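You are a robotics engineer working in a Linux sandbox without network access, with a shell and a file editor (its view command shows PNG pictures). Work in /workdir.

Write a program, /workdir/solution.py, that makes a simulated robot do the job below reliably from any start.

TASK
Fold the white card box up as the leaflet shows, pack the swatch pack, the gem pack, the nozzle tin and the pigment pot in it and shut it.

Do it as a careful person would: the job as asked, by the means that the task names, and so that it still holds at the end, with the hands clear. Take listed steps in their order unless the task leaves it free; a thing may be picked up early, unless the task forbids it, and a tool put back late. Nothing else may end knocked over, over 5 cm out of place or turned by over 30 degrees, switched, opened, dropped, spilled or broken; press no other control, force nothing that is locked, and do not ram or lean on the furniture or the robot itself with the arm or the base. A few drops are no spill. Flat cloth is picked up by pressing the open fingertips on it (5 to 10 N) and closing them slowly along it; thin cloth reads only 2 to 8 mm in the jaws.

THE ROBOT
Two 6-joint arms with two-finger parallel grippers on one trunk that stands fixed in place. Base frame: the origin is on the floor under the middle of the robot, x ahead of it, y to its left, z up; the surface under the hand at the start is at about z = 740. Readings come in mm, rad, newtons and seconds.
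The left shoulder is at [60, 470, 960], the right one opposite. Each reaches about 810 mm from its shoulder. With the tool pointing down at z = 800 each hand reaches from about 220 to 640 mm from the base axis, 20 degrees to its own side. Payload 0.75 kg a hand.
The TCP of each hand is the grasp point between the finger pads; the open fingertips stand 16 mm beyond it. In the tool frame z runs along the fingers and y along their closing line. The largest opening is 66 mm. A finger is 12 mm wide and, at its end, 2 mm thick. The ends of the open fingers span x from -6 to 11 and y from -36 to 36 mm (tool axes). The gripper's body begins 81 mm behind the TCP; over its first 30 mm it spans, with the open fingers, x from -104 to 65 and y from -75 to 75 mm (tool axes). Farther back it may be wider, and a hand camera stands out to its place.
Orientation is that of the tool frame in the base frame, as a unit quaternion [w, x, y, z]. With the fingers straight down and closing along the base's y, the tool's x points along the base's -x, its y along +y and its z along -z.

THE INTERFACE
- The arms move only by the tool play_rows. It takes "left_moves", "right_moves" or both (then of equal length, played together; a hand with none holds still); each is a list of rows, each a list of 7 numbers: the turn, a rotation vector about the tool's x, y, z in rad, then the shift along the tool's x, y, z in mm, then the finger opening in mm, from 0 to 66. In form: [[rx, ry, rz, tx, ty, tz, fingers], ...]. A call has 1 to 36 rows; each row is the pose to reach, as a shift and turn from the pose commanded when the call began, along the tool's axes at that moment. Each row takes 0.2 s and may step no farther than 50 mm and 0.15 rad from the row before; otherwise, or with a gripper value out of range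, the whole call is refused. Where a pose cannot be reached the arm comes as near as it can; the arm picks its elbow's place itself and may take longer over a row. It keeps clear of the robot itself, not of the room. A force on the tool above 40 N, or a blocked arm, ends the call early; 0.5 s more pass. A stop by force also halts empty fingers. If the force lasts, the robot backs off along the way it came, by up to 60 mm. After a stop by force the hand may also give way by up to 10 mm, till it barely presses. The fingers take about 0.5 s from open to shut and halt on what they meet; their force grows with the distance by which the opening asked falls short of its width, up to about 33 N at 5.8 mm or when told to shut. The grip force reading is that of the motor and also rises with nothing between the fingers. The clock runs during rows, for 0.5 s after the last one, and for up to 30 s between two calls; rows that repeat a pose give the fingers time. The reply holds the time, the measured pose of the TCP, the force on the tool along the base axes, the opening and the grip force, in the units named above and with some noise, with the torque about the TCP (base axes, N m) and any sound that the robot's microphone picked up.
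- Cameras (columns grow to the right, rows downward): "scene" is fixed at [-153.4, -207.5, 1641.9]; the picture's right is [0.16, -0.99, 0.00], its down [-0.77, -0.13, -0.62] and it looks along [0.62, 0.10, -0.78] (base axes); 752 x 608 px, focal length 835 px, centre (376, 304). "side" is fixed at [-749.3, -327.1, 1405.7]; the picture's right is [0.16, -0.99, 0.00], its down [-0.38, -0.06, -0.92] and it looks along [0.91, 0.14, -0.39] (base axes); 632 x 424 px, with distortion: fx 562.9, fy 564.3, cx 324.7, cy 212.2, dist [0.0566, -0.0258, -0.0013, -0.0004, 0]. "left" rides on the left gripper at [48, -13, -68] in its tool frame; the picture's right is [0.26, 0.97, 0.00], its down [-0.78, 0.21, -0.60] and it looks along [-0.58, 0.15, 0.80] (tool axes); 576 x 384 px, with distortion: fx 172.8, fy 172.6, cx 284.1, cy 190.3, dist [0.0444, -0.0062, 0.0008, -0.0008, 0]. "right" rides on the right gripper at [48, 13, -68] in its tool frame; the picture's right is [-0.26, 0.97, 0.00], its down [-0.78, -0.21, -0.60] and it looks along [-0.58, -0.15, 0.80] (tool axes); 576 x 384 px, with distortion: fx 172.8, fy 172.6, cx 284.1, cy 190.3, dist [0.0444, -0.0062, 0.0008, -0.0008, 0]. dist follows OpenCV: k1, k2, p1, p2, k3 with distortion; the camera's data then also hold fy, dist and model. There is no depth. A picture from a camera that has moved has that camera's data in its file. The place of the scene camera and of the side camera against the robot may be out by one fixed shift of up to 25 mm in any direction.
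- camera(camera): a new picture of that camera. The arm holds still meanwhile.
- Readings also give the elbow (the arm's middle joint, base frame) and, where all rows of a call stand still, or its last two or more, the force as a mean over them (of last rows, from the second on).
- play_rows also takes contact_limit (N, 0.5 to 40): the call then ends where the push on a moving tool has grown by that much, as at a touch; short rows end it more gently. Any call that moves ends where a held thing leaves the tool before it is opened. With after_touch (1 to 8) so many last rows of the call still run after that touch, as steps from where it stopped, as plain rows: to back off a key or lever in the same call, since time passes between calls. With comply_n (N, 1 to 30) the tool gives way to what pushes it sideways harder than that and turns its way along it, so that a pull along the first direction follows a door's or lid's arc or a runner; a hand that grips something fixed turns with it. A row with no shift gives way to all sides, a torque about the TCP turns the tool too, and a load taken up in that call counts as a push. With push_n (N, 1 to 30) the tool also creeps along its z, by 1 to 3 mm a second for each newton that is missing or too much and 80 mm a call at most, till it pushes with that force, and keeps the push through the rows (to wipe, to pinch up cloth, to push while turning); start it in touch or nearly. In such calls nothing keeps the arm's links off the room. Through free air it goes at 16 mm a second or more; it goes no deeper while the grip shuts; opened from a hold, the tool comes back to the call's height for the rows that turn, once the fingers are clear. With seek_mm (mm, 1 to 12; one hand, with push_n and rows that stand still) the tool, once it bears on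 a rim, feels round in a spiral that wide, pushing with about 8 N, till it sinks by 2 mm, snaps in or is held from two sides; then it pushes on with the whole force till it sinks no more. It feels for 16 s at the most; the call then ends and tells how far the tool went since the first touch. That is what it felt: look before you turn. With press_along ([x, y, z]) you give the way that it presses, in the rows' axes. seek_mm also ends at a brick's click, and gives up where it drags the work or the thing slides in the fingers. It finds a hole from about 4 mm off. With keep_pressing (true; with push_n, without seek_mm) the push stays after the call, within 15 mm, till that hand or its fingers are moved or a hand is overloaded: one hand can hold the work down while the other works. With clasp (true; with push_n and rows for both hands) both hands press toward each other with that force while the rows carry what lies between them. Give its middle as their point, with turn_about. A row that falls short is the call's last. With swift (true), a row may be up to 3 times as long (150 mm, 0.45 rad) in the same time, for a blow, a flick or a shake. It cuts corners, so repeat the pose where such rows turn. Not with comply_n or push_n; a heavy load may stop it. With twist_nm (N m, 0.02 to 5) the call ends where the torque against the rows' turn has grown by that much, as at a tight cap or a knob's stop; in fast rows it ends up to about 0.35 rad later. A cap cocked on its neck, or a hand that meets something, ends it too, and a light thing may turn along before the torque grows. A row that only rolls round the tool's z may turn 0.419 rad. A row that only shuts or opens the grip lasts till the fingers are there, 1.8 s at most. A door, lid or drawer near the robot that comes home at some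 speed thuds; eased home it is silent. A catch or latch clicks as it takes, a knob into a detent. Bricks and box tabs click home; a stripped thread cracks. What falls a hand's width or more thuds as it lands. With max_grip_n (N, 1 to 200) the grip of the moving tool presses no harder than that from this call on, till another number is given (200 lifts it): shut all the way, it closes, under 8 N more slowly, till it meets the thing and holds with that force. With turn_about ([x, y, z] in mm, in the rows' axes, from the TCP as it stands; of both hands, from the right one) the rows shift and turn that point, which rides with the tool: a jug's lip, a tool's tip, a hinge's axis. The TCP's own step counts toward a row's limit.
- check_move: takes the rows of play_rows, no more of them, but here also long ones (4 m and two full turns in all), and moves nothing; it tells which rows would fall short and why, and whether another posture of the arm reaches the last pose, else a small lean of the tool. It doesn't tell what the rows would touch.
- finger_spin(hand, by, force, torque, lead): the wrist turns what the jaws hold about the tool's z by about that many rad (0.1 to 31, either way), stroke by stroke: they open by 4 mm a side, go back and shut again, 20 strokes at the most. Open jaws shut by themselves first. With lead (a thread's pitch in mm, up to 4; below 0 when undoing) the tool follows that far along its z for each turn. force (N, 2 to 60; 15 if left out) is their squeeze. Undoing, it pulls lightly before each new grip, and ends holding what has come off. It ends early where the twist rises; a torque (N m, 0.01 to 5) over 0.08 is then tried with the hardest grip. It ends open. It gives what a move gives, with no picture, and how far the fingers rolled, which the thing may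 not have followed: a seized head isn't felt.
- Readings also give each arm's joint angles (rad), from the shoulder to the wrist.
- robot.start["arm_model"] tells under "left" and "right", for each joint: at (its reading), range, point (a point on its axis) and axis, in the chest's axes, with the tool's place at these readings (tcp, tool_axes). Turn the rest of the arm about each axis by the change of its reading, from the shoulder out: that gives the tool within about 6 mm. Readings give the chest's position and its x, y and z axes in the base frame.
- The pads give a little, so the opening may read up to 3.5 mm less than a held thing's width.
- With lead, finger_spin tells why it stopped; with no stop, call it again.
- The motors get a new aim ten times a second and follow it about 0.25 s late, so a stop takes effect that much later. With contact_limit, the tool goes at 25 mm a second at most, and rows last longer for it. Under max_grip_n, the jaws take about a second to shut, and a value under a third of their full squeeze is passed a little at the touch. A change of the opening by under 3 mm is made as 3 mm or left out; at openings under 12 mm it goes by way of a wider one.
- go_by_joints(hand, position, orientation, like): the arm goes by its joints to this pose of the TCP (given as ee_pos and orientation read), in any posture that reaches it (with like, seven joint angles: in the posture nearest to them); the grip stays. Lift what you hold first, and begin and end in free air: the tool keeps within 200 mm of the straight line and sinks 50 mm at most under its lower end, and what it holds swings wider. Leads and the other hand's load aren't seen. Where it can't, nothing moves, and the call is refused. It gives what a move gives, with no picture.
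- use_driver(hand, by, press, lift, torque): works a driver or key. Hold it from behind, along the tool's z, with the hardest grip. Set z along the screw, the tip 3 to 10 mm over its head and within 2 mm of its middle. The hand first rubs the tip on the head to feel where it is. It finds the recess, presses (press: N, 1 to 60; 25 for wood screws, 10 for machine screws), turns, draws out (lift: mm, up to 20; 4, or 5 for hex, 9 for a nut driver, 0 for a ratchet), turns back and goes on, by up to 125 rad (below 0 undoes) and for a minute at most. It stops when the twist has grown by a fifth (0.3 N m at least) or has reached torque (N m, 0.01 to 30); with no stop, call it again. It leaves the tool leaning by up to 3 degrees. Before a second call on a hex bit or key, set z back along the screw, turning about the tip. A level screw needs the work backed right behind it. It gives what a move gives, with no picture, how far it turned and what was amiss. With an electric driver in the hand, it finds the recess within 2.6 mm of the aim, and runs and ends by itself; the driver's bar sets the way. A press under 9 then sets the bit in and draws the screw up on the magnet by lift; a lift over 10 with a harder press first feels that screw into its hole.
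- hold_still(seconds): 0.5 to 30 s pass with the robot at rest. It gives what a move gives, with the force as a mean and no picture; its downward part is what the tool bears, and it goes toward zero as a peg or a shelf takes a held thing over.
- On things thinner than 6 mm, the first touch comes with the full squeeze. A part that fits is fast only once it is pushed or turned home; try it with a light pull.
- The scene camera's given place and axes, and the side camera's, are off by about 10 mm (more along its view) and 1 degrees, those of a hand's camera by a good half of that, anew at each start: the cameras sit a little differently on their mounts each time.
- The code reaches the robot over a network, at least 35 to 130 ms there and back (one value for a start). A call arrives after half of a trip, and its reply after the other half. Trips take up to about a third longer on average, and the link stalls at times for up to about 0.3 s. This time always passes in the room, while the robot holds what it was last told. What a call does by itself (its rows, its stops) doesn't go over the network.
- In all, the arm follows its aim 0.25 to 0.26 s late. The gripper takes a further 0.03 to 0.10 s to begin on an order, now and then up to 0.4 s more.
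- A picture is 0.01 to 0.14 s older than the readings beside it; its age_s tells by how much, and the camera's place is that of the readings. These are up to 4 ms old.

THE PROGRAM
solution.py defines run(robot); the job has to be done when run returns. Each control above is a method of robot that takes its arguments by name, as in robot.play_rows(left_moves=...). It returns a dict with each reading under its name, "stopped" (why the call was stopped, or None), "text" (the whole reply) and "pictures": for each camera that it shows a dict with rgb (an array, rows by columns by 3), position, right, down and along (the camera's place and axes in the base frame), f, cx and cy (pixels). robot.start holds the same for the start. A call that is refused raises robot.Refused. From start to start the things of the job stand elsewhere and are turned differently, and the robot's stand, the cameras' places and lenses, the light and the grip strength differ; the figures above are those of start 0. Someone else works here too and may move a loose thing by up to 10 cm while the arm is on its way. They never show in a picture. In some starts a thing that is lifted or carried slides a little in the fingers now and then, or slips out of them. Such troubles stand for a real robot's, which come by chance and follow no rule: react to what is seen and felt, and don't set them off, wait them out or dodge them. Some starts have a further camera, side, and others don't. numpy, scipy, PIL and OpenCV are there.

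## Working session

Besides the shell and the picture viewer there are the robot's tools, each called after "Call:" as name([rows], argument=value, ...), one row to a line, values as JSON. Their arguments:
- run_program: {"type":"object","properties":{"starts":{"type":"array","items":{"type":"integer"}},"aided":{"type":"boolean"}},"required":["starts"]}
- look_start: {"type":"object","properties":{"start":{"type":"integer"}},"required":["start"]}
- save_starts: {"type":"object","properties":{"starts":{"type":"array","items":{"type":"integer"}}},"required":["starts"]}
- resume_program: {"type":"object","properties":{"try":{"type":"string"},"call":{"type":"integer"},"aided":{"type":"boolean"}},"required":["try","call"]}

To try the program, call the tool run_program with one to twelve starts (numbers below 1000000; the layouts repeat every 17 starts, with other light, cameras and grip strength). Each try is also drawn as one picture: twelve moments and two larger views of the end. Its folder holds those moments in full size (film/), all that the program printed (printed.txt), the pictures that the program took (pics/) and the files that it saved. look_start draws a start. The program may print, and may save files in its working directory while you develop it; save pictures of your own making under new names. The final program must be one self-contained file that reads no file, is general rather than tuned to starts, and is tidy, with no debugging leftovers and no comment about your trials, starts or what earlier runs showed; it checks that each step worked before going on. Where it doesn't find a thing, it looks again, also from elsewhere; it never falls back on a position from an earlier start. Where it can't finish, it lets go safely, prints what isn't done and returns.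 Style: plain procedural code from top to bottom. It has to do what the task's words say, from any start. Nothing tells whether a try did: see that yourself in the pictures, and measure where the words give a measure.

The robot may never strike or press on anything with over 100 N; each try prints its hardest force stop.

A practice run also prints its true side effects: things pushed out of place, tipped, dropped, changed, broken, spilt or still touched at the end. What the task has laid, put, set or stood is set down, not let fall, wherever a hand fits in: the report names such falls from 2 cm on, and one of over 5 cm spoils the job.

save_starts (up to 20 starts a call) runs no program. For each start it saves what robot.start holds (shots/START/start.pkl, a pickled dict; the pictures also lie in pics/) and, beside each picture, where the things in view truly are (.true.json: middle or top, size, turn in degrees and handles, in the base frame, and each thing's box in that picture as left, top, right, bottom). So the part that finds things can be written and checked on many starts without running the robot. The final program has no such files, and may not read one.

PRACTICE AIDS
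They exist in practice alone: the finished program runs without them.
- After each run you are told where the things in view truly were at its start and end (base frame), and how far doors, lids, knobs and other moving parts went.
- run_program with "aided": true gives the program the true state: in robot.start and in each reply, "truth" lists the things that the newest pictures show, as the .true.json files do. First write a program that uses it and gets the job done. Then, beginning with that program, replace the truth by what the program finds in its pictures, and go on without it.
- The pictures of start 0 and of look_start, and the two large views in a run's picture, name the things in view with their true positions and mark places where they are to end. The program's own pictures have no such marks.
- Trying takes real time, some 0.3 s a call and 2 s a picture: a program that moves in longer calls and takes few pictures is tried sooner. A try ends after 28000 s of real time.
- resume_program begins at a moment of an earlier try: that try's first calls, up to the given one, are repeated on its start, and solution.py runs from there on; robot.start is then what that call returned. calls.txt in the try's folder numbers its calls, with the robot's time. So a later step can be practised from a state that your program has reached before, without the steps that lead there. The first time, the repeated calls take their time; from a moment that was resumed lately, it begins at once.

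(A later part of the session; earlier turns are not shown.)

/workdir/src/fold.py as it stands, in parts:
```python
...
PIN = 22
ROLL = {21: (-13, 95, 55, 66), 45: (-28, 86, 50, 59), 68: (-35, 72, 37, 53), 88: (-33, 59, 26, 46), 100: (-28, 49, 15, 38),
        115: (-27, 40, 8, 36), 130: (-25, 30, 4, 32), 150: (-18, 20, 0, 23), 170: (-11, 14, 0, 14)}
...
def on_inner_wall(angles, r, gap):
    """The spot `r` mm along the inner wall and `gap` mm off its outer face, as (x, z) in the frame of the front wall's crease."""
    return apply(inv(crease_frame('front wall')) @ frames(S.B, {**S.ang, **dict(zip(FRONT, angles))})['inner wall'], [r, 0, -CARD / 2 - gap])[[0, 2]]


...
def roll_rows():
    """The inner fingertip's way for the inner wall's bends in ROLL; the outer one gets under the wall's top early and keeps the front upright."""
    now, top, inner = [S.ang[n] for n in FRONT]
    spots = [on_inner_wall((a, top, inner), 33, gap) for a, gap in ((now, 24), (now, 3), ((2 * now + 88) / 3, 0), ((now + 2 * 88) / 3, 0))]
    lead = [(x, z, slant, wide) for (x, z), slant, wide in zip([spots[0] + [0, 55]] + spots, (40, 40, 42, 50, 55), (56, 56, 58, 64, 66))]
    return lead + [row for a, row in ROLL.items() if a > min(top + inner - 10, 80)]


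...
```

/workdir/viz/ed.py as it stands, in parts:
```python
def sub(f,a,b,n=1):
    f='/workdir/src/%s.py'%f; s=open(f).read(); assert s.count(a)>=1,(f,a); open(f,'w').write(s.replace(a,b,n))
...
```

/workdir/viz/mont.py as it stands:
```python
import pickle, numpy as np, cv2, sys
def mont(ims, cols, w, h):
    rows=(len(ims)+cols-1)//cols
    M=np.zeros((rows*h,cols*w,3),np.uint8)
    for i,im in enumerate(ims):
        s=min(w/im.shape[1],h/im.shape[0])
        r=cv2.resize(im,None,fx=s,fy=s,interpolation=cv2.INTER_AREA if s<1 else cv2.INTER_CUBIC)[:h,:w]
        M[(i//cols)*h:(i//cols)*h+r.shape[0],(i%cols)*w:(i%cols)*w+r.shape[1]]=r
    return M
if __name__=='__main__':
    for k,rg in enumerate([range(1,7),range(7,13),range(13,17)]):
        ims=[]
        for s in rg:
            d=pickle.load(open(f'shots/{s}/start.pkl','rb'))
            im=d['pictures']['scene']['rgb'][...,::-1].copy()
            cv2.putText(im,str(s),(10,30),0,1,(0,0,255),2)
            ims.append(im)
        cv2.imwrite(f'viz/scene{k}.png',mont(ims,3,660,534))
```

```bash
cd /workdir && cat src/plan.py src/box.py
```

```text
# ---------------------------------------------------------------- choosing postures that fit

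BODY = np.array([[[-24, -76, -96], [26, 76, -71]], [[-138, -25, -133], [15, 25, -93]], [[20, -29, -88], [64, 29, -54]], [[-28, -28, -232], [28, 28, -96]]], float)
PARK = np.array([0.35, -0.35, 1.85, 0.0, 1.55, 0.35])
PLATFORM_X, PLATFORM_Z = 186.0, 862.0
BODY_DOTS = np.concatenate([block_dots(lo, hi) for lo, hi in BODY])
FINGER_DOTS = np.array([[x0 + (x1 - x0) * f, 2 + 26 * f, 16 - 70 * f] for x0, x1 in ((-1.4, -26), (8.5, 26)) for f in (0.25, 0.5, 0.75, 1)])


def carry(T, P):
    """Points P of the frames T (..., 4, 4) in the base frame."""
    return P @ np.swapaxes(T[..., :3, :3], -1, -2) + T[..., None, :3, 3]


def hand_dots(T, width):
    fingers = FINGER_DOTS + np.multiply.outer(np.broadcast_to(width, T.shape[:-2]), [[0, 0.5, 0]])
    return np.concatenate([carry(T, BODY_DOTS), carry(T, fingers), carry(T, fingers * [1, -1, 1])], -2)


def gaps(T, width, dots):
    """For each tool pose, how near the points come to the hand's body and to its fingers."""
    if dots.size == 0 or T.size == 0:
        return np.full((2,) + T.shape[:-2], 99.0)
    x, y, z = np.moveaxis((dots - T[..., None, :3, 3]).astype(np.float32) @ T[..., :3, :3].astype(np.float32), -1, 0)
    y = np.abs(y)
    body = np.min([np.maximum(np.maximum(np.abs(x - (a[0] + b[0]) / 2) - (b[0] - a[0]) / 2, y - b[1]),
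                              np.abs(z - (a[2] + b[2]) / 2) - (b[2] - a[2]) / 2).min(-1) for a, b in BODY.tolist()], 0)
    y, up = y - np.asarray(width, np.float32)[..., None] / 2, np.minimum(16 - z, 68)
    finger = np.max([z - 16, -72 - z, 0.08 * up - y, 0.93 * (y - 2 - 0.39 * up), 0.95 * (x - 8.5 - 0.26 * up), 0.95 * (-1.4 - 0.36 * up - x)], 0)
    return np.array([body, finger.min(-1)])


def reach(h, T):
    """Joint angles for many tool poses, and for each how many mm it has to spare."""
    s = SIDE[h]
    w = T[..., :3, 3] - HAND * T[..., :3, 2] - shoulder(h)
    far = np.linalg.norm(w, axis=-1)
    e = np.arccos(np.clip((far ** 2 - UPPER ** 2 - FORE ** 2) / (2 * UPPER * FORE), -1, 1))
    a = np.arccos(w[..., 2] / far) - np.arctan2(FORE * np.sin(e), UPPER + FORE * np.cos(e))
    yaw = np.arctan2(w[..., 1], w[..., 0])
    F = Rot.from_euler('ZY', np.stack([yaw, a + e], -1).reshape(-1, 2)).as_matrix().reshape(w.shape + (3,))
    M = np.swapaxes(F, -1, -2) @ T[..., :3, :3]
    q = np.stack([s * yaw, a - BEND, e + BEND, s * np.arctan2(M[..., 1, 2], M[..., 0, 2]), np.arccos(np.clip(M[..., 2, 2], -1, 1)),
                  s * np.arctan2(M[..., 2, 1], -M[..., 2, 0])], -1) - S.arm[h].off
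    room = np.min([597 - far, 200 * (Q_HI[1] - 0.01 - q[..., 1]), 150 * (q[..., 4] - 0.2),
                   150 * np.minimum(Q_HI - q, q - Q_LO)[..., 2:].min(-1)], 0)
    return q, room


def forearm_dots(h, T):
    """Points along the forearm, from the wrist back, for tool poses T."""
    wrist = T[..., :3, 3] - HAND * T[..., :3, 2]
    w = wrist - shoulder(h)
    half = np.linalg.norm(w, axis=-1, keepdims=True) / 2
    elbow = shoulder(h) + w / 2 + unit(UP - unit(w) * unit(w)[..., 2:]) * np.sqrt(np.maximum(303 ** 2 - half ** 2, 0))
    return wrist[..., None, :] + (elbow - wrist)[..., None, :] * np.linspace(0, 0.6, 6)[:, None]


def arm_gaps(h, T, width, others, widths):
    """How much room is left between one arm at each of the poses T and the other arm at each of its poses."""
    own, far = hand_dots(T, width), forearm_dots(OTHER[h], others)
    hands = gaps(others[:, None], widths[:, None], own).min(0) - 10
    return np.min([hands, gaps(others[:, None], widths[:, None], forearm_dots(h, T))[0] - 58, gaps(T, width, far[:, None])[0] - 58], 0)


def room_dots(without=None):
    """Points on the things that no hand may touch."""
    return np.concatenate([S.leaflet] + [apply(T, ITEMS[name]) for name, T in S.items.items() if name != without])


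def fixed_gap(P):
    """How far sets of points keep from the robot's platform and from the walls."""
    walls = -(P @ S.walls[:, :3].T + S.walls[:, 3]).max(-1, initial=-99)
    return np.minimum(np.maximum(P[..., 0] - PLATFORM_X, P[..., 2] - PLATFORM_Z), walls).min(-1)


def leaflet_gap(h, T):
    """How far the forearm keeps from the leaflet at tool poses T."""
    return np.minimum(cKDTree(S.leaflet).query(forearm_dots(h, T), distance_upper_bound=200)[0].min(-1), 200) - 55


def leeway(h, T, width, dots, touched=None):
    """The least margins (reach, table, platform, things) of paths T (count, steps, 4, 4); the fingers may meet `touched`."""
    q, room = reach(h, T)
    margins = np.full((len(T), 4), -99.0)
    margins[:, 0] = room.min(1) - S.slack - 500 * (np.abs(np.diff(q, axis=1, prepend=q[:, :1])).max((1, 2)) > 2)
    ok = margins[:, 0] > 0
    if ok.any():
        P = hand_dots(T[ok], width[ok])
        margins[ok, 1] = P[..., :len(BODY_DOTS), 2].min((1, 2)) - S.B[2, 3] - 7
        margins[ok, 2] = np.minimum(fixed_gap(P), leaflet_gap(h, T[ok])).min(1) - S.slack
    ok = margins[:, :3].min(1) > 0
    margins[ok, 3] = 99
    for k in range(T.shape[1]):
        body, finger = gaps(T[ok, k], width[ok, k], dots[k] if isinstance(dots, list) else dots)
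        margins[ok, 3] = np.min([margins[ok, 3], body - 4, 2 * finger], 0)
        if touched is not None:
            margins[ok, 3] = np.minimum(margins[ok, 3], gaps(T[ok, k], width[ok, k], touched[k])[0] - 2)
        ok &= margins[:, 3] > 0
    return margins


def strain(margins):
    """A cost that grows as margins run out."""
    return np.where(margins > 0, np.exp(-np.maximum(margins, 0) / 10), 50 - margins).sum(-1)


def stance(tilt, lean, flip):
    """Fingers down and closing along x, then tilted along y and leaned toward +x (degrees)."""
    return ry(np.radians(lean)) @ rx(np.radians(tilt)) @ np.array([[0, flip, 0], [flip, 0, 0], [0, 0, -1.0]])


def on_tip(R, point, across=0.0, down=-UP):
    """The tool pose with the lower corner of a fingertip (`across` along the tool's y) at a point."""
    corner = TIP + [5 * np.clip(8 * (down @ R[:, 0]), -1, 1), across, 0]
    return pose(R, np.asarray(point, float) - R @ corner)


def option(h, poses, widths, cost=0.0, **more):
    return SimpleNamespace(hand=h, T=np.array(poses), width=np.broadcast_to(widths, len(poses)).astype(float), cost=cost, **more)


def ranked(options, dots, touched=None):
    """The options that fit, the roomiest first."""
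    for h in SIDE:
        own = [o for o in options if o.hand == h]
        if own:
            margins = leeway(h, np.array([o.T for o in own]), np.array([o.width for o in own]), dots, touched)
            for o, m in zip(own, margins):
                o.margins, o.score = m, o.cost + strain(m)
    return sorted([o for o in options if o.score < 50], key=lambda o: o.score)


def best(options, dots, what, check=bool):
    found = next(filter(check, ranked(options, dots)[:25]), None)
    if not found:
        raise Trouble('no posture fits to ' + what)
    return found


def holds(spots, widths, near=None):
    """Ways to press the fingertips down on spots of the box (its own frame)."""
    out = []
    for h in SIDE:
        home = apply(inv(S.B), shoulder(h))
        for way in np.arctan2(home[1], home[0]) + np.radians([-75, -50, -25, 0, 25, 50, 75]):
            for tilt, flip in product((8, 18, 28, 38), (1, -1)):
                R = rz(way + np.pi / 2) @ stance(tilt, 0, flip)
                for T in [S.B @ on_tip(R, spot) for spot in spots]:
                    cost = tilt / 150 + (0 if near is None else np.linalg.norm((T[:3, 3] - near)[:2]) / 250)
                    out += [option(h, [shift(70 * UP) @ T, T], width, cost + 0.25 * k) for k, width in enumerate(widths)]
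    return out


def best_pair(workers, holders, what, shy=0.0):
    """The best way to work with one hand while the other holds."""
    pick, least = None, 50
    for w in workers[:40]:
        others = [o for o in holders if o.hand != w.hand and o.score + w.score < least][:600]
        if others:
            gap = arm_gaps(w.hand, w.T, w.width, np.array([o.T[-1] for o in others]), np.array([o.width[-1] for o in others])).min(1)
            total = w.score + np.array([o.score for o in others]) + 1.5 * strain(gap[:, None]) + shy * np.exp(-gap / 20)
            if total.min() < least:
                pick, least = (w, others[total.argmin()]), total.min()
    if pick is None:
        raise Trouble('no two postures fit to ' + what)
    return pick


def viewpoints(dots, tilts, shapes=({},)):
    """Tool poses from which a hand's camera sees these points past its fingers, the best first."""
    target, options = dots.mean(0), []
    for h in SIDE:
        home, lens = np.arctan2(*(shoulder(h) - target)[1::-1]), S.lens[h]
        for (way, tilt), roll in product([(0, 0)] + list(product((-70, -25, 25, 70), tilts)), range(0, 360, 30)):
            R = rz(home + np.radians(way + 90)) @ stance(tilt, 0, 1) @ rz(np.radians(roll))
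            for far in (220, 280, 350, 440):
                T = pose(R, target - R @ (MOUNT[h][:3, 3] + far * unit([-0.15, 0, 1])))
                seen = np.nan_to_num(pixels(lens['open'], project(lens, T @ S.arm[h].mount, dots))).mean()
                options.append(option(h, [T], 66, 2.5 * (1 - seen) + far / 300 + tilt / 100))
    found = [o for o in ranked(options, np.concatenate([*map(raised_dots, shapes), room_dots()])) if min(o.margins[3] - 20, *o.margins[1:3]) > 20]
    for o in found:
        o.q, o.eye = reach(o.hand, o.T[0])[0], apply(o.T[0], MOUNT[o.hand][:3, 3])
    return found


def clearances(h, path, width):
    """The room along a joint path: from platform and walls, the leaflet, the other arm, the table, things, and of what is held."""
    T, other = np.array([fk(h, q + S.arm[h].off) for q in path]), OTHER[h]
    dots, P, widths = np.concatenate([raised_dots(), room_dots(S.held)]), hand_dots(T, width), np.full(len(T), width)
    room = [fixed_gap(P) + 10, np.minimum(gaps(T, widths, S.leaflet).min(0) - 25, leaflet_gap(h, T)),
            arm_gaps(h, T, widths, aimed(other)[None], np.array([S.arm[other].grip]))[0] + 10,
            P[..., 2].min(1) - S.B[2, 3] - 25, gaps(T, widths, dots).min(0)]
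    if S.held:
        room.append(cKDTree(dots).query(carry(T @ S.in_hand, ITEMS[S.held]))[0].min(1))
    return np.array(room)


def stopovers(h, q):
    """Postures above q, beside it and drawn back from it, through which a way may lead."""
    T = fk(h, q + S.arm[h].off)
    inward = unit((shoulder(h) - T[:3, 3]) * [1, 1, 0])
    steps = [z * UP + d * inward for z, d in product((25, 60, 120), (0, 40, 100, 170))] + [-d * T[:3, 2] for d in (50, 110)]
    steps += [z * UP + d * np.cross(UP, inward) for z, d in product((50, 150), (-70, 70))]
    stops, room = reach(h, np.array([shift(step) @ T for step in steps]))
    return list(stops[room > 0]) + [np.r_[q[0] + aside, PARK[1:5], roll] for aside, roll in ((0, q[0]), (0, q[5]), (0.3, q[5]), (-0.3, q[5]))]


def route(h, ends, width):
    """The shortest way by joints between two postures that clears everything, and the room of each kind that it lacks."""
    need = np.minimum(clearances(h, ends, width).min(1, keepdims=True), 22) - 4
    stops = np.array(ends + stopovers(h, ends[0]) + stopovers(h, ends[1]) + [PARK])
    stops = stops[(clearances(h, stops, width) > need).all(0)]
    cost, lack = np.abs(stops[:, None] - stops) @ [3, 3, 2, 1, 1, 0.7] + 0.3, {}
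    while True:
        onward, way = dijkstra(cost, indices=1, return_predecessors=True)[1], [0]
        while way[-1] != 1:
            way.append(onward[way[-1]])
        legs = list(zip(way, way[1:]))
        if all(leg in lack for leg in legs):
            return stops[way[1:]], np.max([lack[leg] for leg in legs], 0)
        for i, j in [leg for leg in legs if leg not in lack]:
            path = np.linspace(stops[i], stops[j], 3 + int(16 * np.abs(stops[i] - stops[j]).max()))
            lack[i, j] = lack[j, i] = np.maximum(need - clearances(h, path, width), 0).max(1)
            cost[[i, j], [j, i]] += 3 * lack[i, j].sum()


def approachable(o):
    """Whether a hand gets from its parking place to the first pose of an option, past the platform, the walls and the leaflet."""
    return route(o.hand, [PARK, reach(o.hand, o.T[0])[0]], o.width[0])[1][:2].max() < 4


def travel(h, T, width=None):
    """Swing a hand through free air to a pose or to joint angles."""
    a = S.arm[h]
    if a.adrift:
        with suppress(S.robot.Refused):
            anchor(h, a.aim)
    width = a.grip if width is None else width
    stops, lack = route(h, [a.aim, reach(h, T)[0] if T.ndim == 2 else T], width)
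    if lack[:3].max() > 15:
        raise Trouble('no way is free for the %s hand' % h)
    swing({h: stops}, {h: width})


def park(h):
    if np.abs(S.arm[h].aim - PARK).max() > 0.01:
        travel(h, PARK)

# ---------------------------------------------------------------- the box

CARD = 3.0


def make_panels():
    """Each panel: its parent, its crease's frame in the flat blank (x outward, z up) and its outline about that crease."""
    def whole(half):
        return half + [(u, -v) for u, v in half[::-1]]
    flat = [('base', None, 0, 0, 0, whole([(-76.6, 86.5), (76.6, 86.5)])),
            ('front wall', 'base', 76.6, 0, 0, whole([(76.6, 86.5), (129.5, 86.5)])),
            ('wall top', 'front wall', 129.5, 0, 0, whole([(129.5, 84), (136.3, 84)])),
            ('inner wall', 'wall top', 136.3, 0, 0, whole([(136.3, 83.8), (186.9, 81.1), (187.1, 63.3), (190.1, 61.3), (190.1, 31.2), (187.1, 29.6)])),
            ('back wall', 'base', -76.6, 0, 180, whole([(-76.6, 86.5), (-129.8, 86.5)])),
            ('lid', 'back wall', -129.8, 0, 180, whole([(-129.8, 82.5), (-272.5, 82.5)])),
            ('lid flap', 'lid', -272.5, 0, 180, whole([(-272.5, 77.6), (-317.8, 65.9)]))]
    ear = [(73.2, 89.5), (132.5, 89.5), (132.5, 128.1), (112.6, 138.1), (73.2, 138.1)]
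    wing = [(-135.5, 82), (-137.5, 91.8), (-145.2, 102.9), (-161.1, 115.1), (-184.9, 127.6), (-248.4, 127.7), (-266.4, 82)]
    for side, s in (('right', 1), ('left', -1)):
        flat += [(side + ' side', 'base', 0, 86.5 * s, 90 * s, [(u, v * s) for u, v in [(-73.2, 86.5), (73.2, 86.5), (73.2, 140), (-73.2, 140)]]),
                 (side + ' front ear', side + ' side', 73.2, 113.5 * s, 0, [(u, v * s) for u, v in ear]),
                 (side + ' back ear', side + ' side', -73.2, 113.5 * s, 180, [(-u, v * s) for u, v in ear]),
                 (side + ' lid wing', 'lid', -216, 82 * s, 90 * s, [(u, v * s) for u, v in wing])]
    panels = {}
    for name, parent, u, v, heading, outline in flat:
        F = pose(rz(np.radians(heading)), [u, v, CARD / 2])
        rim = apply(inv(F), [(a, b, CARD / 2) for a, b in outline])
        if (rim[:, 0] * np.roll(rim[:, 1], -1) - rim[:, 1] * np.roll(rim[:, 0], -1)).sum() < 0:
            rim = rim[::-1]
        dots = [a + (b - a) * f for a, b in zip(rim, np.roll(rim, -1, 0)) for f in np.arange(0, 1, 1 / np.ceil(np.linalg.norm(b - a) / 11))]
        face = [(r, w, 0) for r in np.arange(rim[:, 0].min() + 18, rim[:, 0].max() - 8, 18) for w in np.arange(-81, 82, 18)
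                if cv2.pointPolygonTest(rim[:, :2].astype(np.float32), (float(r), float(w)), True) > 5]
        panels[name] = SimpleNamespace(parent=parent, flat=F, rim=rim, face=np.reshape(face, (-1, 3)), dots=np.array(dots + face), length=rim[:, 0].max())
    for name, p in panels.items():
        creases = [inv(c.flat) @ p.flat for n, c in panels.items() if name in (n, c.parent) and n != 'base']
        hull = np.pad(cv2.convexHull(p.rim[:, :2].astype(np.float32))[:, 0], ((0, 0), (0, 1)))
        ends = np.roll(hull, -1, 0)
        p.normals = np.r_[np.cross(unit(ends - hull), UP), [UP, -UP]]
        p.offsets = np.r_[(p.normals[:-2] * hull).sum(1), CARD / 2, CARD / 2]
        p.white = np.array([any(max(abs(apply(T, [a, b])[:, 0])) < 1 for T in creases) for a, b in zip(hull, ends)] + [True, True])
        edges = [(a + unit(b - a) * s + z * UP, unit(b - a)) for a, b in zip(p.rim, np.roll(p.rim, -1, 0))
                 for s in np.arange(2.5, np.linalg.norm(b - a) - 2, 4) for z in (CARD / 2, -CARD / 2)]
        p.edge, p.tangent = np.swapaxes(edges, 0, 1)
    return panels


PANELS = make_panels()


def frames(B, angles):
    """The frame of every panel for a pose of the base and the creases' angles in degrees."""
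    out = {'base': B @ PANELS['base'].flat}
    for name, p in list(PANELS.items())[1:]:
        out[name] = out[p.parent] @ inv(PANELS[p.parent].flat) @ p.flat @ pitch(angles[name])
    return out


def pitch(degrees):
    """The turn that lifts a panel about its crease."""
    return pose(ry(-np.radians(degrees)), [0, 0, 0])


def crease_frame(name):
    return frames(S.B, {**S.ang, name: 0})[name]


def box_dots(names=PANELS, changes=None):
    F = frames(S.B, {**S.ang, **(changes or {})})
    return np.concatenate([apply(F[n], PANELS[n].dots) for n in names])


def raised_dots(changes=None, without=()):
    """Points on the parts of the box that stand off the table."""
    dots = box_dots([n for n in PANELS if n not in without], changes)
    return dots[dots[:, 2] > S.B[2, 3] + 7]


def family(names):
    """The panels named and all that hang on them."""
    out = []
    for n, p in PANELS.items():
        out += [n] * (n in names or p.parent in out)
    return out


def shows_white(eye, X, F):
    """Whether the rays from an eye through the points X first meet a face of the card, not a cut edge or the table."""
    near, white = np.full(len(X), np.inf), np.zeros(len(X), bool)
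    for name, p in PANELS.items():
        N = p.normals @ F[name][:3, :3].T
        slope = (X - eye) @ N.T + 1e-9
        t = (p.offsets - N @ (eye - F[name][:3, 3])) / slope
        enter = np.where(slope < 0, t, 0)
        hit = enter.max(1) < np.minimum(near, np.where(slope > 0, t, np.inf).min(1))
        near[hit], white[hit] = enter[hit].max(1), p.white[enter[hit].argmax(1)]
    return white
```

```bash
cd /workdir && cat viz/ed.py && cat > /tmp/e1.py <<'EOF'
exec(open('/workdir/viz/ed.py').read())
sub('fold',"ROLL = {21: (-13, 95, 55, 66), 45: (-28, 86, 50, 59), 68: (-35, 72, 37, 53), 88: (-33, 59, 26, 46),","ROLL = {21: (-11, 99, 55, 66), 45: (-26, 88, 50, 59), 68: (-34, 73, 37, 53), 88: (-33, 59, 26, 46),")
sub('fold',"on_inner_wall((a, top, inner), 33, gap) for a, gap in ((now, 24), (now, 3), ((2 * now + 88) / 3, 0), ((now + 2 * 88) / 3, 0))]","on_inner_wall((a, top, inner), 41, gap) for a, gap in ((now, 24), (now, 3), ((2 * now + 86) / 3, 0), ((now + 2 * 86) / 3, 0))]")
EOF
sed -n 1,40p viz/lg.py
```

```text
def sub(f,a,b,n=1):
    f='/workdir/src/%s.py'%f; s=open(f).read(); assert s.count(a)>=1,(f,a); open(f,'w').write(s.replace(a,b,n))
def fun(f,name,new):
    import re
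    f='/workdir/src/%s.py'%f; s=open(f).read(); m=re.search(r'^def %s\(.*?(?=^\S|\Z)'%name,s,re.S|re.M); assert m,name
    open(f,'w').write(s[:m.start()]+(new.strip('\n')+'\n'+'\n\n'*(m.end()<len(s)) if new else '')+s[m.end():])
import sys,pickle,glob,json,re
exec(''.join(open('/workdir/src/%s.py'%n).read() for n in 'kin ctl box vis see find plan look task fold job'.split()))
sys.path.insert(0,'/workdir/viz')
np.set_printoptions(precision=1,suppress=True,linewidth=200)
def fmt(v,d=0): return ','.join('%.*f'%(d,x) for x in v)
def rundir(run): return min(glob.glob('/workdir/runs/'+run+'*'),key=len)
def log(run): return {e['n']:e for e in pickle.load(open(rundir(run)+'/log.pkl','rb'))}
def state(run,name): vars(S).update(pickle.load(open(rundir(run)+'/state_%s.pkl'%name,'rb'))[1])
def at(e):
    S.arm={h:SimpleNamespace(**a) for h,a in e['arm'].items()}; S.B,S.ang,S.items,S.fast=e['B'],dict(e['ang']),dict(e['items']),e['fast']; S.reading={**{h+'_grip_width':S.arm[h].grip for h in SIDE},**e['r']}
    for h,a in S.arm.items():
        if h+'_ee_pos' in e['r']: a.q=read_q(e['r'],h)
def trace(run,a,b,hands=None):
    L=log(run); last={}
    for n in range(a,b+1):
        if n not in L: print(n,"refused"); continue
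        e=L[n]
        if e['call']=='camera': print(n,'camera',e['kw']['camera']); continue
        at(e); Bi=inv(S.B); s='%d %s'%(n,'<'.join(x for x in e['by'][::-1] if x not in('g','<lambda>','play'))[:22])
        for h in hands or SIDE:
            p=apply(Bi@where(h),TIP); w=e['r'].get(h+'_grip_width',0); F=Bi[:3,:3]@e['r'][h+'_wrist_force']
            if h not in last or np.abs(last[h]-np.r_[p,w]).max()>0.4 or hands: s+=' |%s %s miss %s F %s w%.1f/%.0f f%.0f'%(h[0],fmt(p),fmt(p-apply(Bi@aimed(h),TIP),1),fmt(F),w,S.arm[h].grip,e['r'][h+'_finger_force'])
            last[h]=np.r_[p,w]
        print(s,e['r'].get('heard') or '')
def picture(run,n):
    L=log(run); cams=[k for k in sorted(L) if L[k]['call']=='camera']
    fs=sorted(glob.glob(rundir(run)+'/pics/*.png'),key=lambda f:int(re.search(r'(\d+)_\w+.png',f)[1]))[-len(cams):]
    f=fs[cams.index(n)]; at(L[n]); pic=json.load(open(f[:-4]+'.json')); pic['rgb']=cv2.imread(f)[...,::-1].copy()
    return prepare(pic,L[n]['kw']['camera'])
def overlay(pic,B,angles,tag='',z=2):
    im=cv2.resize(pic['rgb'][...,::-1],None,fx=z,fy=z,interpolation=cv2.INTER_CUBIC); e=edges_seen(pic,camera_pose(pic),frames(B,angles),list(PANELS),2)
    for a,o,n,f in zip(e.at,e.off,e.n,e.found):
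        p=(a-o*n)*z; cv2.circle(im,(int(p[0]),int(p[1])),1,(0,200,0) if f and abs(o)<1.3 else (0,0,255),-1)
    cv2.putText(im,tag,(4,20),0,.7,(0,0,255),2); return im
from mont import mont
if __name__=='__main__' and len(sys.argv)>3: trace(sys.argv[1],int(sys.argv[2]),int(sys.argv[3]),sys.argv[4:])
```

```bash
cd /workdir && python3 /tmp/e1.py && ./out.sh 061 35 | cut -c1-900
```

```text
##### 061_start1
S3@159 [159] nip_up S+ 3 -> 407,21,79 S+=62 [186] lay_over S+ 155 -> 415,27,79 S+=81 [203] nip_up S- 3 [203] slide_leg -> 402,17,80 -> 402,18,79 S-=62 [241] lay_over S- 155 -> 400,20,79 S-=79 [254] lay_over S- 160 -> 392,20,79 S-=83
S5@355 [355] raise_front  [355] nip_up in 1 32 -> 392,19,80 -> n2 393,20,80 fw=50 top=-17/1 in=36/19 [394] lay_over S+ 93 -> 394,21,80 S+=81 top=-19/1 in=34/19 [407] lay_over S- 93 -> 396,23,80 S-=82 B-=79 fw=55/49 top=-19/1 in=34/19 [423] lock_front  #449 click -> 397,23,80 S+=89 S-=89 fw=90 top=84
S8@736 [736] shut_lid -> n3 412,6,77 B+=82/86 bw=50 lid=52 flap=42 [785] shut_lid ##796 !! row 13 (right hand): FORCE 40 N -> n2 429,12,83 B+=82/86 B-=89/93 bw=61/52 lid=44/54 flap=49/42 [807] shut_lid  [853] overview -> n9 424,51,84 B-=89 top=88 in=91 flap=85/-7 [867] shut_lid ##876 !! row 13 (right hand): FORCE 43 N [889] overview -> n9 445,66,93 W+=85 flap=80/-7 [903] shut_lid  [945] overview -> n9 445,114,99 flap=46/-9 [958] shut_lid  [1002] overview -> n9 439,156,105 W+=85/82 flap=84/-9
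FAIL Stuck('the lid does not stay shut') shut_box:1911 < steps:2004 < harness:2023
##### 061_start12
S3@203 [203] nip_up S+ 3 -> 405,1,90 S+=64 [229] lay_over S+ 155 -> 411,-3,90 S+=79 [245] lay_over S+ 160 -> 419,0,90 S+=84 F+=0/-4 B+=0/-4 [259] nip_up S- 3 [259] slide_leg -> 405,-9,86 F+=0/-4 B+=0/-4 -> 403,-10,86 S-=59 F+=0/-4 B+=0/-4 [304] lay_over S- 155 -> 398,-9,86 S-=79 F+=0/-4 B+=0/-4 [317] lay_over S- 160 -> 388,-7,86 S-=83 F+=0/-4 B+=0/-4
S5@407 [407] raise_front  [407] nip_up in 1 32 -> 391,-9,86 -> n2 393,-6,86  [444] raise_front  [444] nip_up in 1 32 -> 393,-7,86 -> n2 395,-4,86 fw=51 top=-3/1 in=15 [482] lay_over S- 93 -> 394,-2,87 S-=83 B-=79 top=-3/1 [497] lock_front  !! the inner wall does not go down past the ears -> n2 395,-3,87 top=-0/10 in=45/38 [520] lock_front ##533 !! row 10 (left hand): FORCE 44 N -> n2 396,-3,87 S+=82 top=5/10 in=51 [546] lock_front  #571 click -> 397,-2,87 S+=89 S-=89 fw=90 top=88 in=91
##### 061_start14
S3@139 [139] nip_up S+ 3 -> 404,17,85 S+=64 [166] lay_over S+ 155 -> 409,15,84 S+=80 [181] lay_over S+ 160 -> 417,13,84 S+=84 F+=0/-5 B+=0/-5 [196] nip_up S- 3 [196] slide_leg -> 406,7,81 err 6,3,2 F+=0/-5 B+=0/-5 -> 405,9,80 S-=64 F+=0/-5 B+=0/-5 [246] lay_over S- 155 -> 401,13,80 S-=81 F+=0/-5 B+=0/-5
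S5@340 [340] raise_front  [340] nip_up in 1 32 -> 406,14,81 in=12/0 -> n2 408,15,81  [382] raise_front  [382] nip_up in 1 32 -> 407,17,81 in=17/11 -> n2 410,18,81 fw=52 top=-4/1 [421] lay_over S+ 93 -> 412,19,81 S+=85 [439] lay_over S- 93 -> 414,20,83 err 5,5,2 S-=78 B-=75 [452] lock_front ##465 !! row 10 (left hand): FORCE 50 N -> n2 415,18,83 err 5,2,2 S-=81 fw=61/52 top=9/15 in=28/38 [479] lock_front  !! the tabs did not click -> n2 425,32,82 F+=95/88 F-=97/88 top=37 in=69 [519] lock_front  !! something is in the way of the right hand -> n2 425,33,82 F+=95/88 F-=100/88 [530] lock_front  !! something is in the way of the right hand -> n2 425,33,82 F+=95/88 F-=101/88
FAIL Stuck('the front wall does not lock') fold_front:1888 < steps:2004 < harness:2023
##### 061_start3
S3@111 [111] nip_up S+ 3 -> 413,2,92 S+=4 [136] nip_up S+ 3 ##143 !! row 1 (left hand): FORCE 43 N -> 413,1,92 S+=4 [151] nip_up S+ 3 -> 413,0,92 S+=62 [175] lay_over S+ 155 -> 418,-2,92 S+=78 [188] lay_over S+ 160 -> 425,-2,92 S+=84 F+=0/-5 B+=0/-4 [203] nip_up S- 3 [203] slide_leg -> 406,-8,88 F+=0/-5 B+=0/-4 -> 405,-11,86 S-=59 F+=0/-5 B+=0/-4 [248] lay_over S- 155 -> 400,-10,86 S-=78 F+=0/-5 B+=0/-4 [261] lay_over S- 160 -> 394,-8,86 S-=83 F+=0/-5 B+=0/-4
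S5@353 [353] raise_front  [353] nip_up in 1 32 -> 395,-11,86 in=17/13 -> n2 396,-10,86 fw=47/51 top=-5/1 in=30/17 [393] lay_over S+ 93 -> 399,-10,86 S+=85 top=-10/1 in=23/17 [408] lay_over S- 93 -> 399,-8,85 S-=83 B-=78 top=-10/1 in=23/17 [422] lock_front  #450 click -> 399,-11,85 S+=89 S-=89 F+=90 fw=90 top=84
##### 061_start5
S3@102 [102] nip_up S+ 3 -> 408,4,94 S+=64 [130] lay_over S+ 155 -> 414,2,94 S+=85/79 [146] nip_up S- 3 [146] slide_leg -> 406,-10,88 -> 406,-11,87 S-=59 [195] lay_over S- 155 -> 400,-10,87 S-=79 [208] lay_over S- 160 -> 394,-9,87 S-=83
S5@300 [300] raise_front  [300] nip_up in 1 32 -> 397,-11,87 in=14/10 -> n2 397,-9,87 fw=51 in=20/17 [339] lay_over S+ 93 -> 403,-10,87 S+=79 top=-3/1 [355] lay_over S- 93 -> 404,-7,87 S-=81 B-=79 top=-4/1 [370] lock_front  #399 click -> 406,-12,87 S+=89 S-=89 F+=90 F-=90 fw=90 top=85 in=94
##### 061_start9
S3@133 [133] nip_up S+ 3 -> 398,5,93 S+=62 [160] lay_over S+ 155 -> 402,3,93 S+=79 [175] lay_over S+ 160 -> 408,1,93 S+=84 F+=0/-5 B+=0/-5 [188] nip_up S- 3 [188] slide_leg -> 405,-10,87 F+=0/-5 B+=0/-5 -> 401,-10,87 S-=58 F+=0/-5 B+=0/-5 [233] lay_over S- 155 -> 399,-9,87 S-=80 F+=0/-5 B+=0/-5 [249] lay_over S- 160 -> 393,-6,86 S-=84 F+=0/-5 B+=0/-5
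S5@341 [341] raise_front  [341] nip_up in 1 32 -> 397,-11,86 -> n2 400,-9,87 top=-5/3 in=29/22 [384] lay_over S+ 93 -> 405,-8,86 S+=80/85 fw=48 top=-6/3 in=27/22 [398] lay_over S- 93 -> 419,-4,88 S-=80 in=28/22 [414] lock_front  #444 click -> 421,-3,88 S+=89 S-=89 fw=90 top=84 in=95
```

```bash
cd /workdir && python3 viz/lg.py 061_start3 114 124 | cut -c1-200; echo; python3 viz/lg.py 061_start3 139 144 | cut -c1-200; echo;  python3 viz/lg.py 061_start3 153 162 | cut -c1-200
```

```text
114 camera left
115 move<arrive<press<pin_ |l 59,114,11 miss 0.6,1.2,1.2 F -1,-0,2 w65.9/66 f0 |r -375,100,328 miss 1.1,-1.5,0.6 F 1,-1,-1 w29.9/30 f0 
116 move<press<pin_down<ni |l 60,115,2 miss 1.1,2.0,1.9 F 3,1,7 w65.9/66 f0 
117 lean<press<pin_down<ni 
118 move<nip_up<work |l 60,118,1 miss 1.0,7.4,0.7 F 7,10,24 w59.4/0 f6 
119 lean<nip_up<work |l 59,118,1 miss 0.8,7.9,0.7 F 4,8,27 w58.0/0 f9 
120 move<nip_up<work |l 65,103,8 miss 6.6,-0.4,-14.1 F 4,5,3 w8.3/0 f0 |r -374,101,329 miss 1.2,-1.0,1.8 F 0,-2,-1 w29.9/30 f0 
121 wait<nip_up<work<attem |l 67,104,4 miss 8.4,0.7,-17.8 F 5,4,3 w0.0/0 f24 
122 move<nip_up<work |l 57,121,3 miss -1.2,4.8,0.8 F -3,2,12 w65.0/66 f0 
123 move<nip_up<work |l 59,114,3 miss 0.2,6.2,0.9 F 5,7,13 w50.3/0 f7 
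124 lean<nip_up<work 

139 move<arrive<press<pin_ |l 56,114,11 miss 1.6,0.5,0.8 F -0,-1,2 w65.4/66 f0 |r -370,115,332 miss 0.9,-0.5,4.3 F -0,-0,-0 w29.9/30 f0 
140 settle<arrive<press<pi |l 53,114,9 miss -1.0,0.5,-0.7 F 1,1,1 w65.4/66 f0 
141 move<press<pin_down<ni |l 55,114,2 miss 0.8,0.9,1.7 F 7,2,20 w65.9/66 f2 
142 lean<press<pin_down<ni 
143 move<nip_up<work |l 55,116,2 miss 0.7,6.1,1.3 F 3,2,9 w61.6/0 f3 
144 set_grip<let_go<attemp |l 53,114,4 miss -2.1,-1.8,1.7 F 3,4,-0 w65.5/66 f0 

153 camera left
154 move<arrive<press<pin_ |l 55,113,10 miss 1.0,-0.2,0.7 F -1,-2,1 w65.5/66 f0 |r -372,115,326 miss -1.1,-0.0,-1.6 F -1,0,1 w29.9/30 f0 
155 move<press<pin_down<ni |l 56,113,3 miss 1.5,0.1,2.0 F 4,1,7 w65.5/66 f0 
156 lean<press<pin_down<ni 
157 move<nip_up<work |l 56,116,2 miss 1.2,5.6,1.0 F 8,9,28 w59.0/0 f8 
158 lean<nip_up<work |l 56,116,2 miss 1.1,5.4,0.9 F 8,8,27 w56.8/0 f8 
159 move<nip_up<work |l 55,106,23 miss -0.7,3.2,0.7 F 5,6,20 w49.8/0 f10 
160 wait<nip_up<work<attem 
161 move<nip_up<work |l 54,118,4 miss -0.7,1.9,1.2 F -3,-0,12 w64.1/66 f0 
162 move<nip_up<work |l 54,111,4 miss -0.2,3.6,1.2 F 2,4,12 w47.0/0 f0 
```

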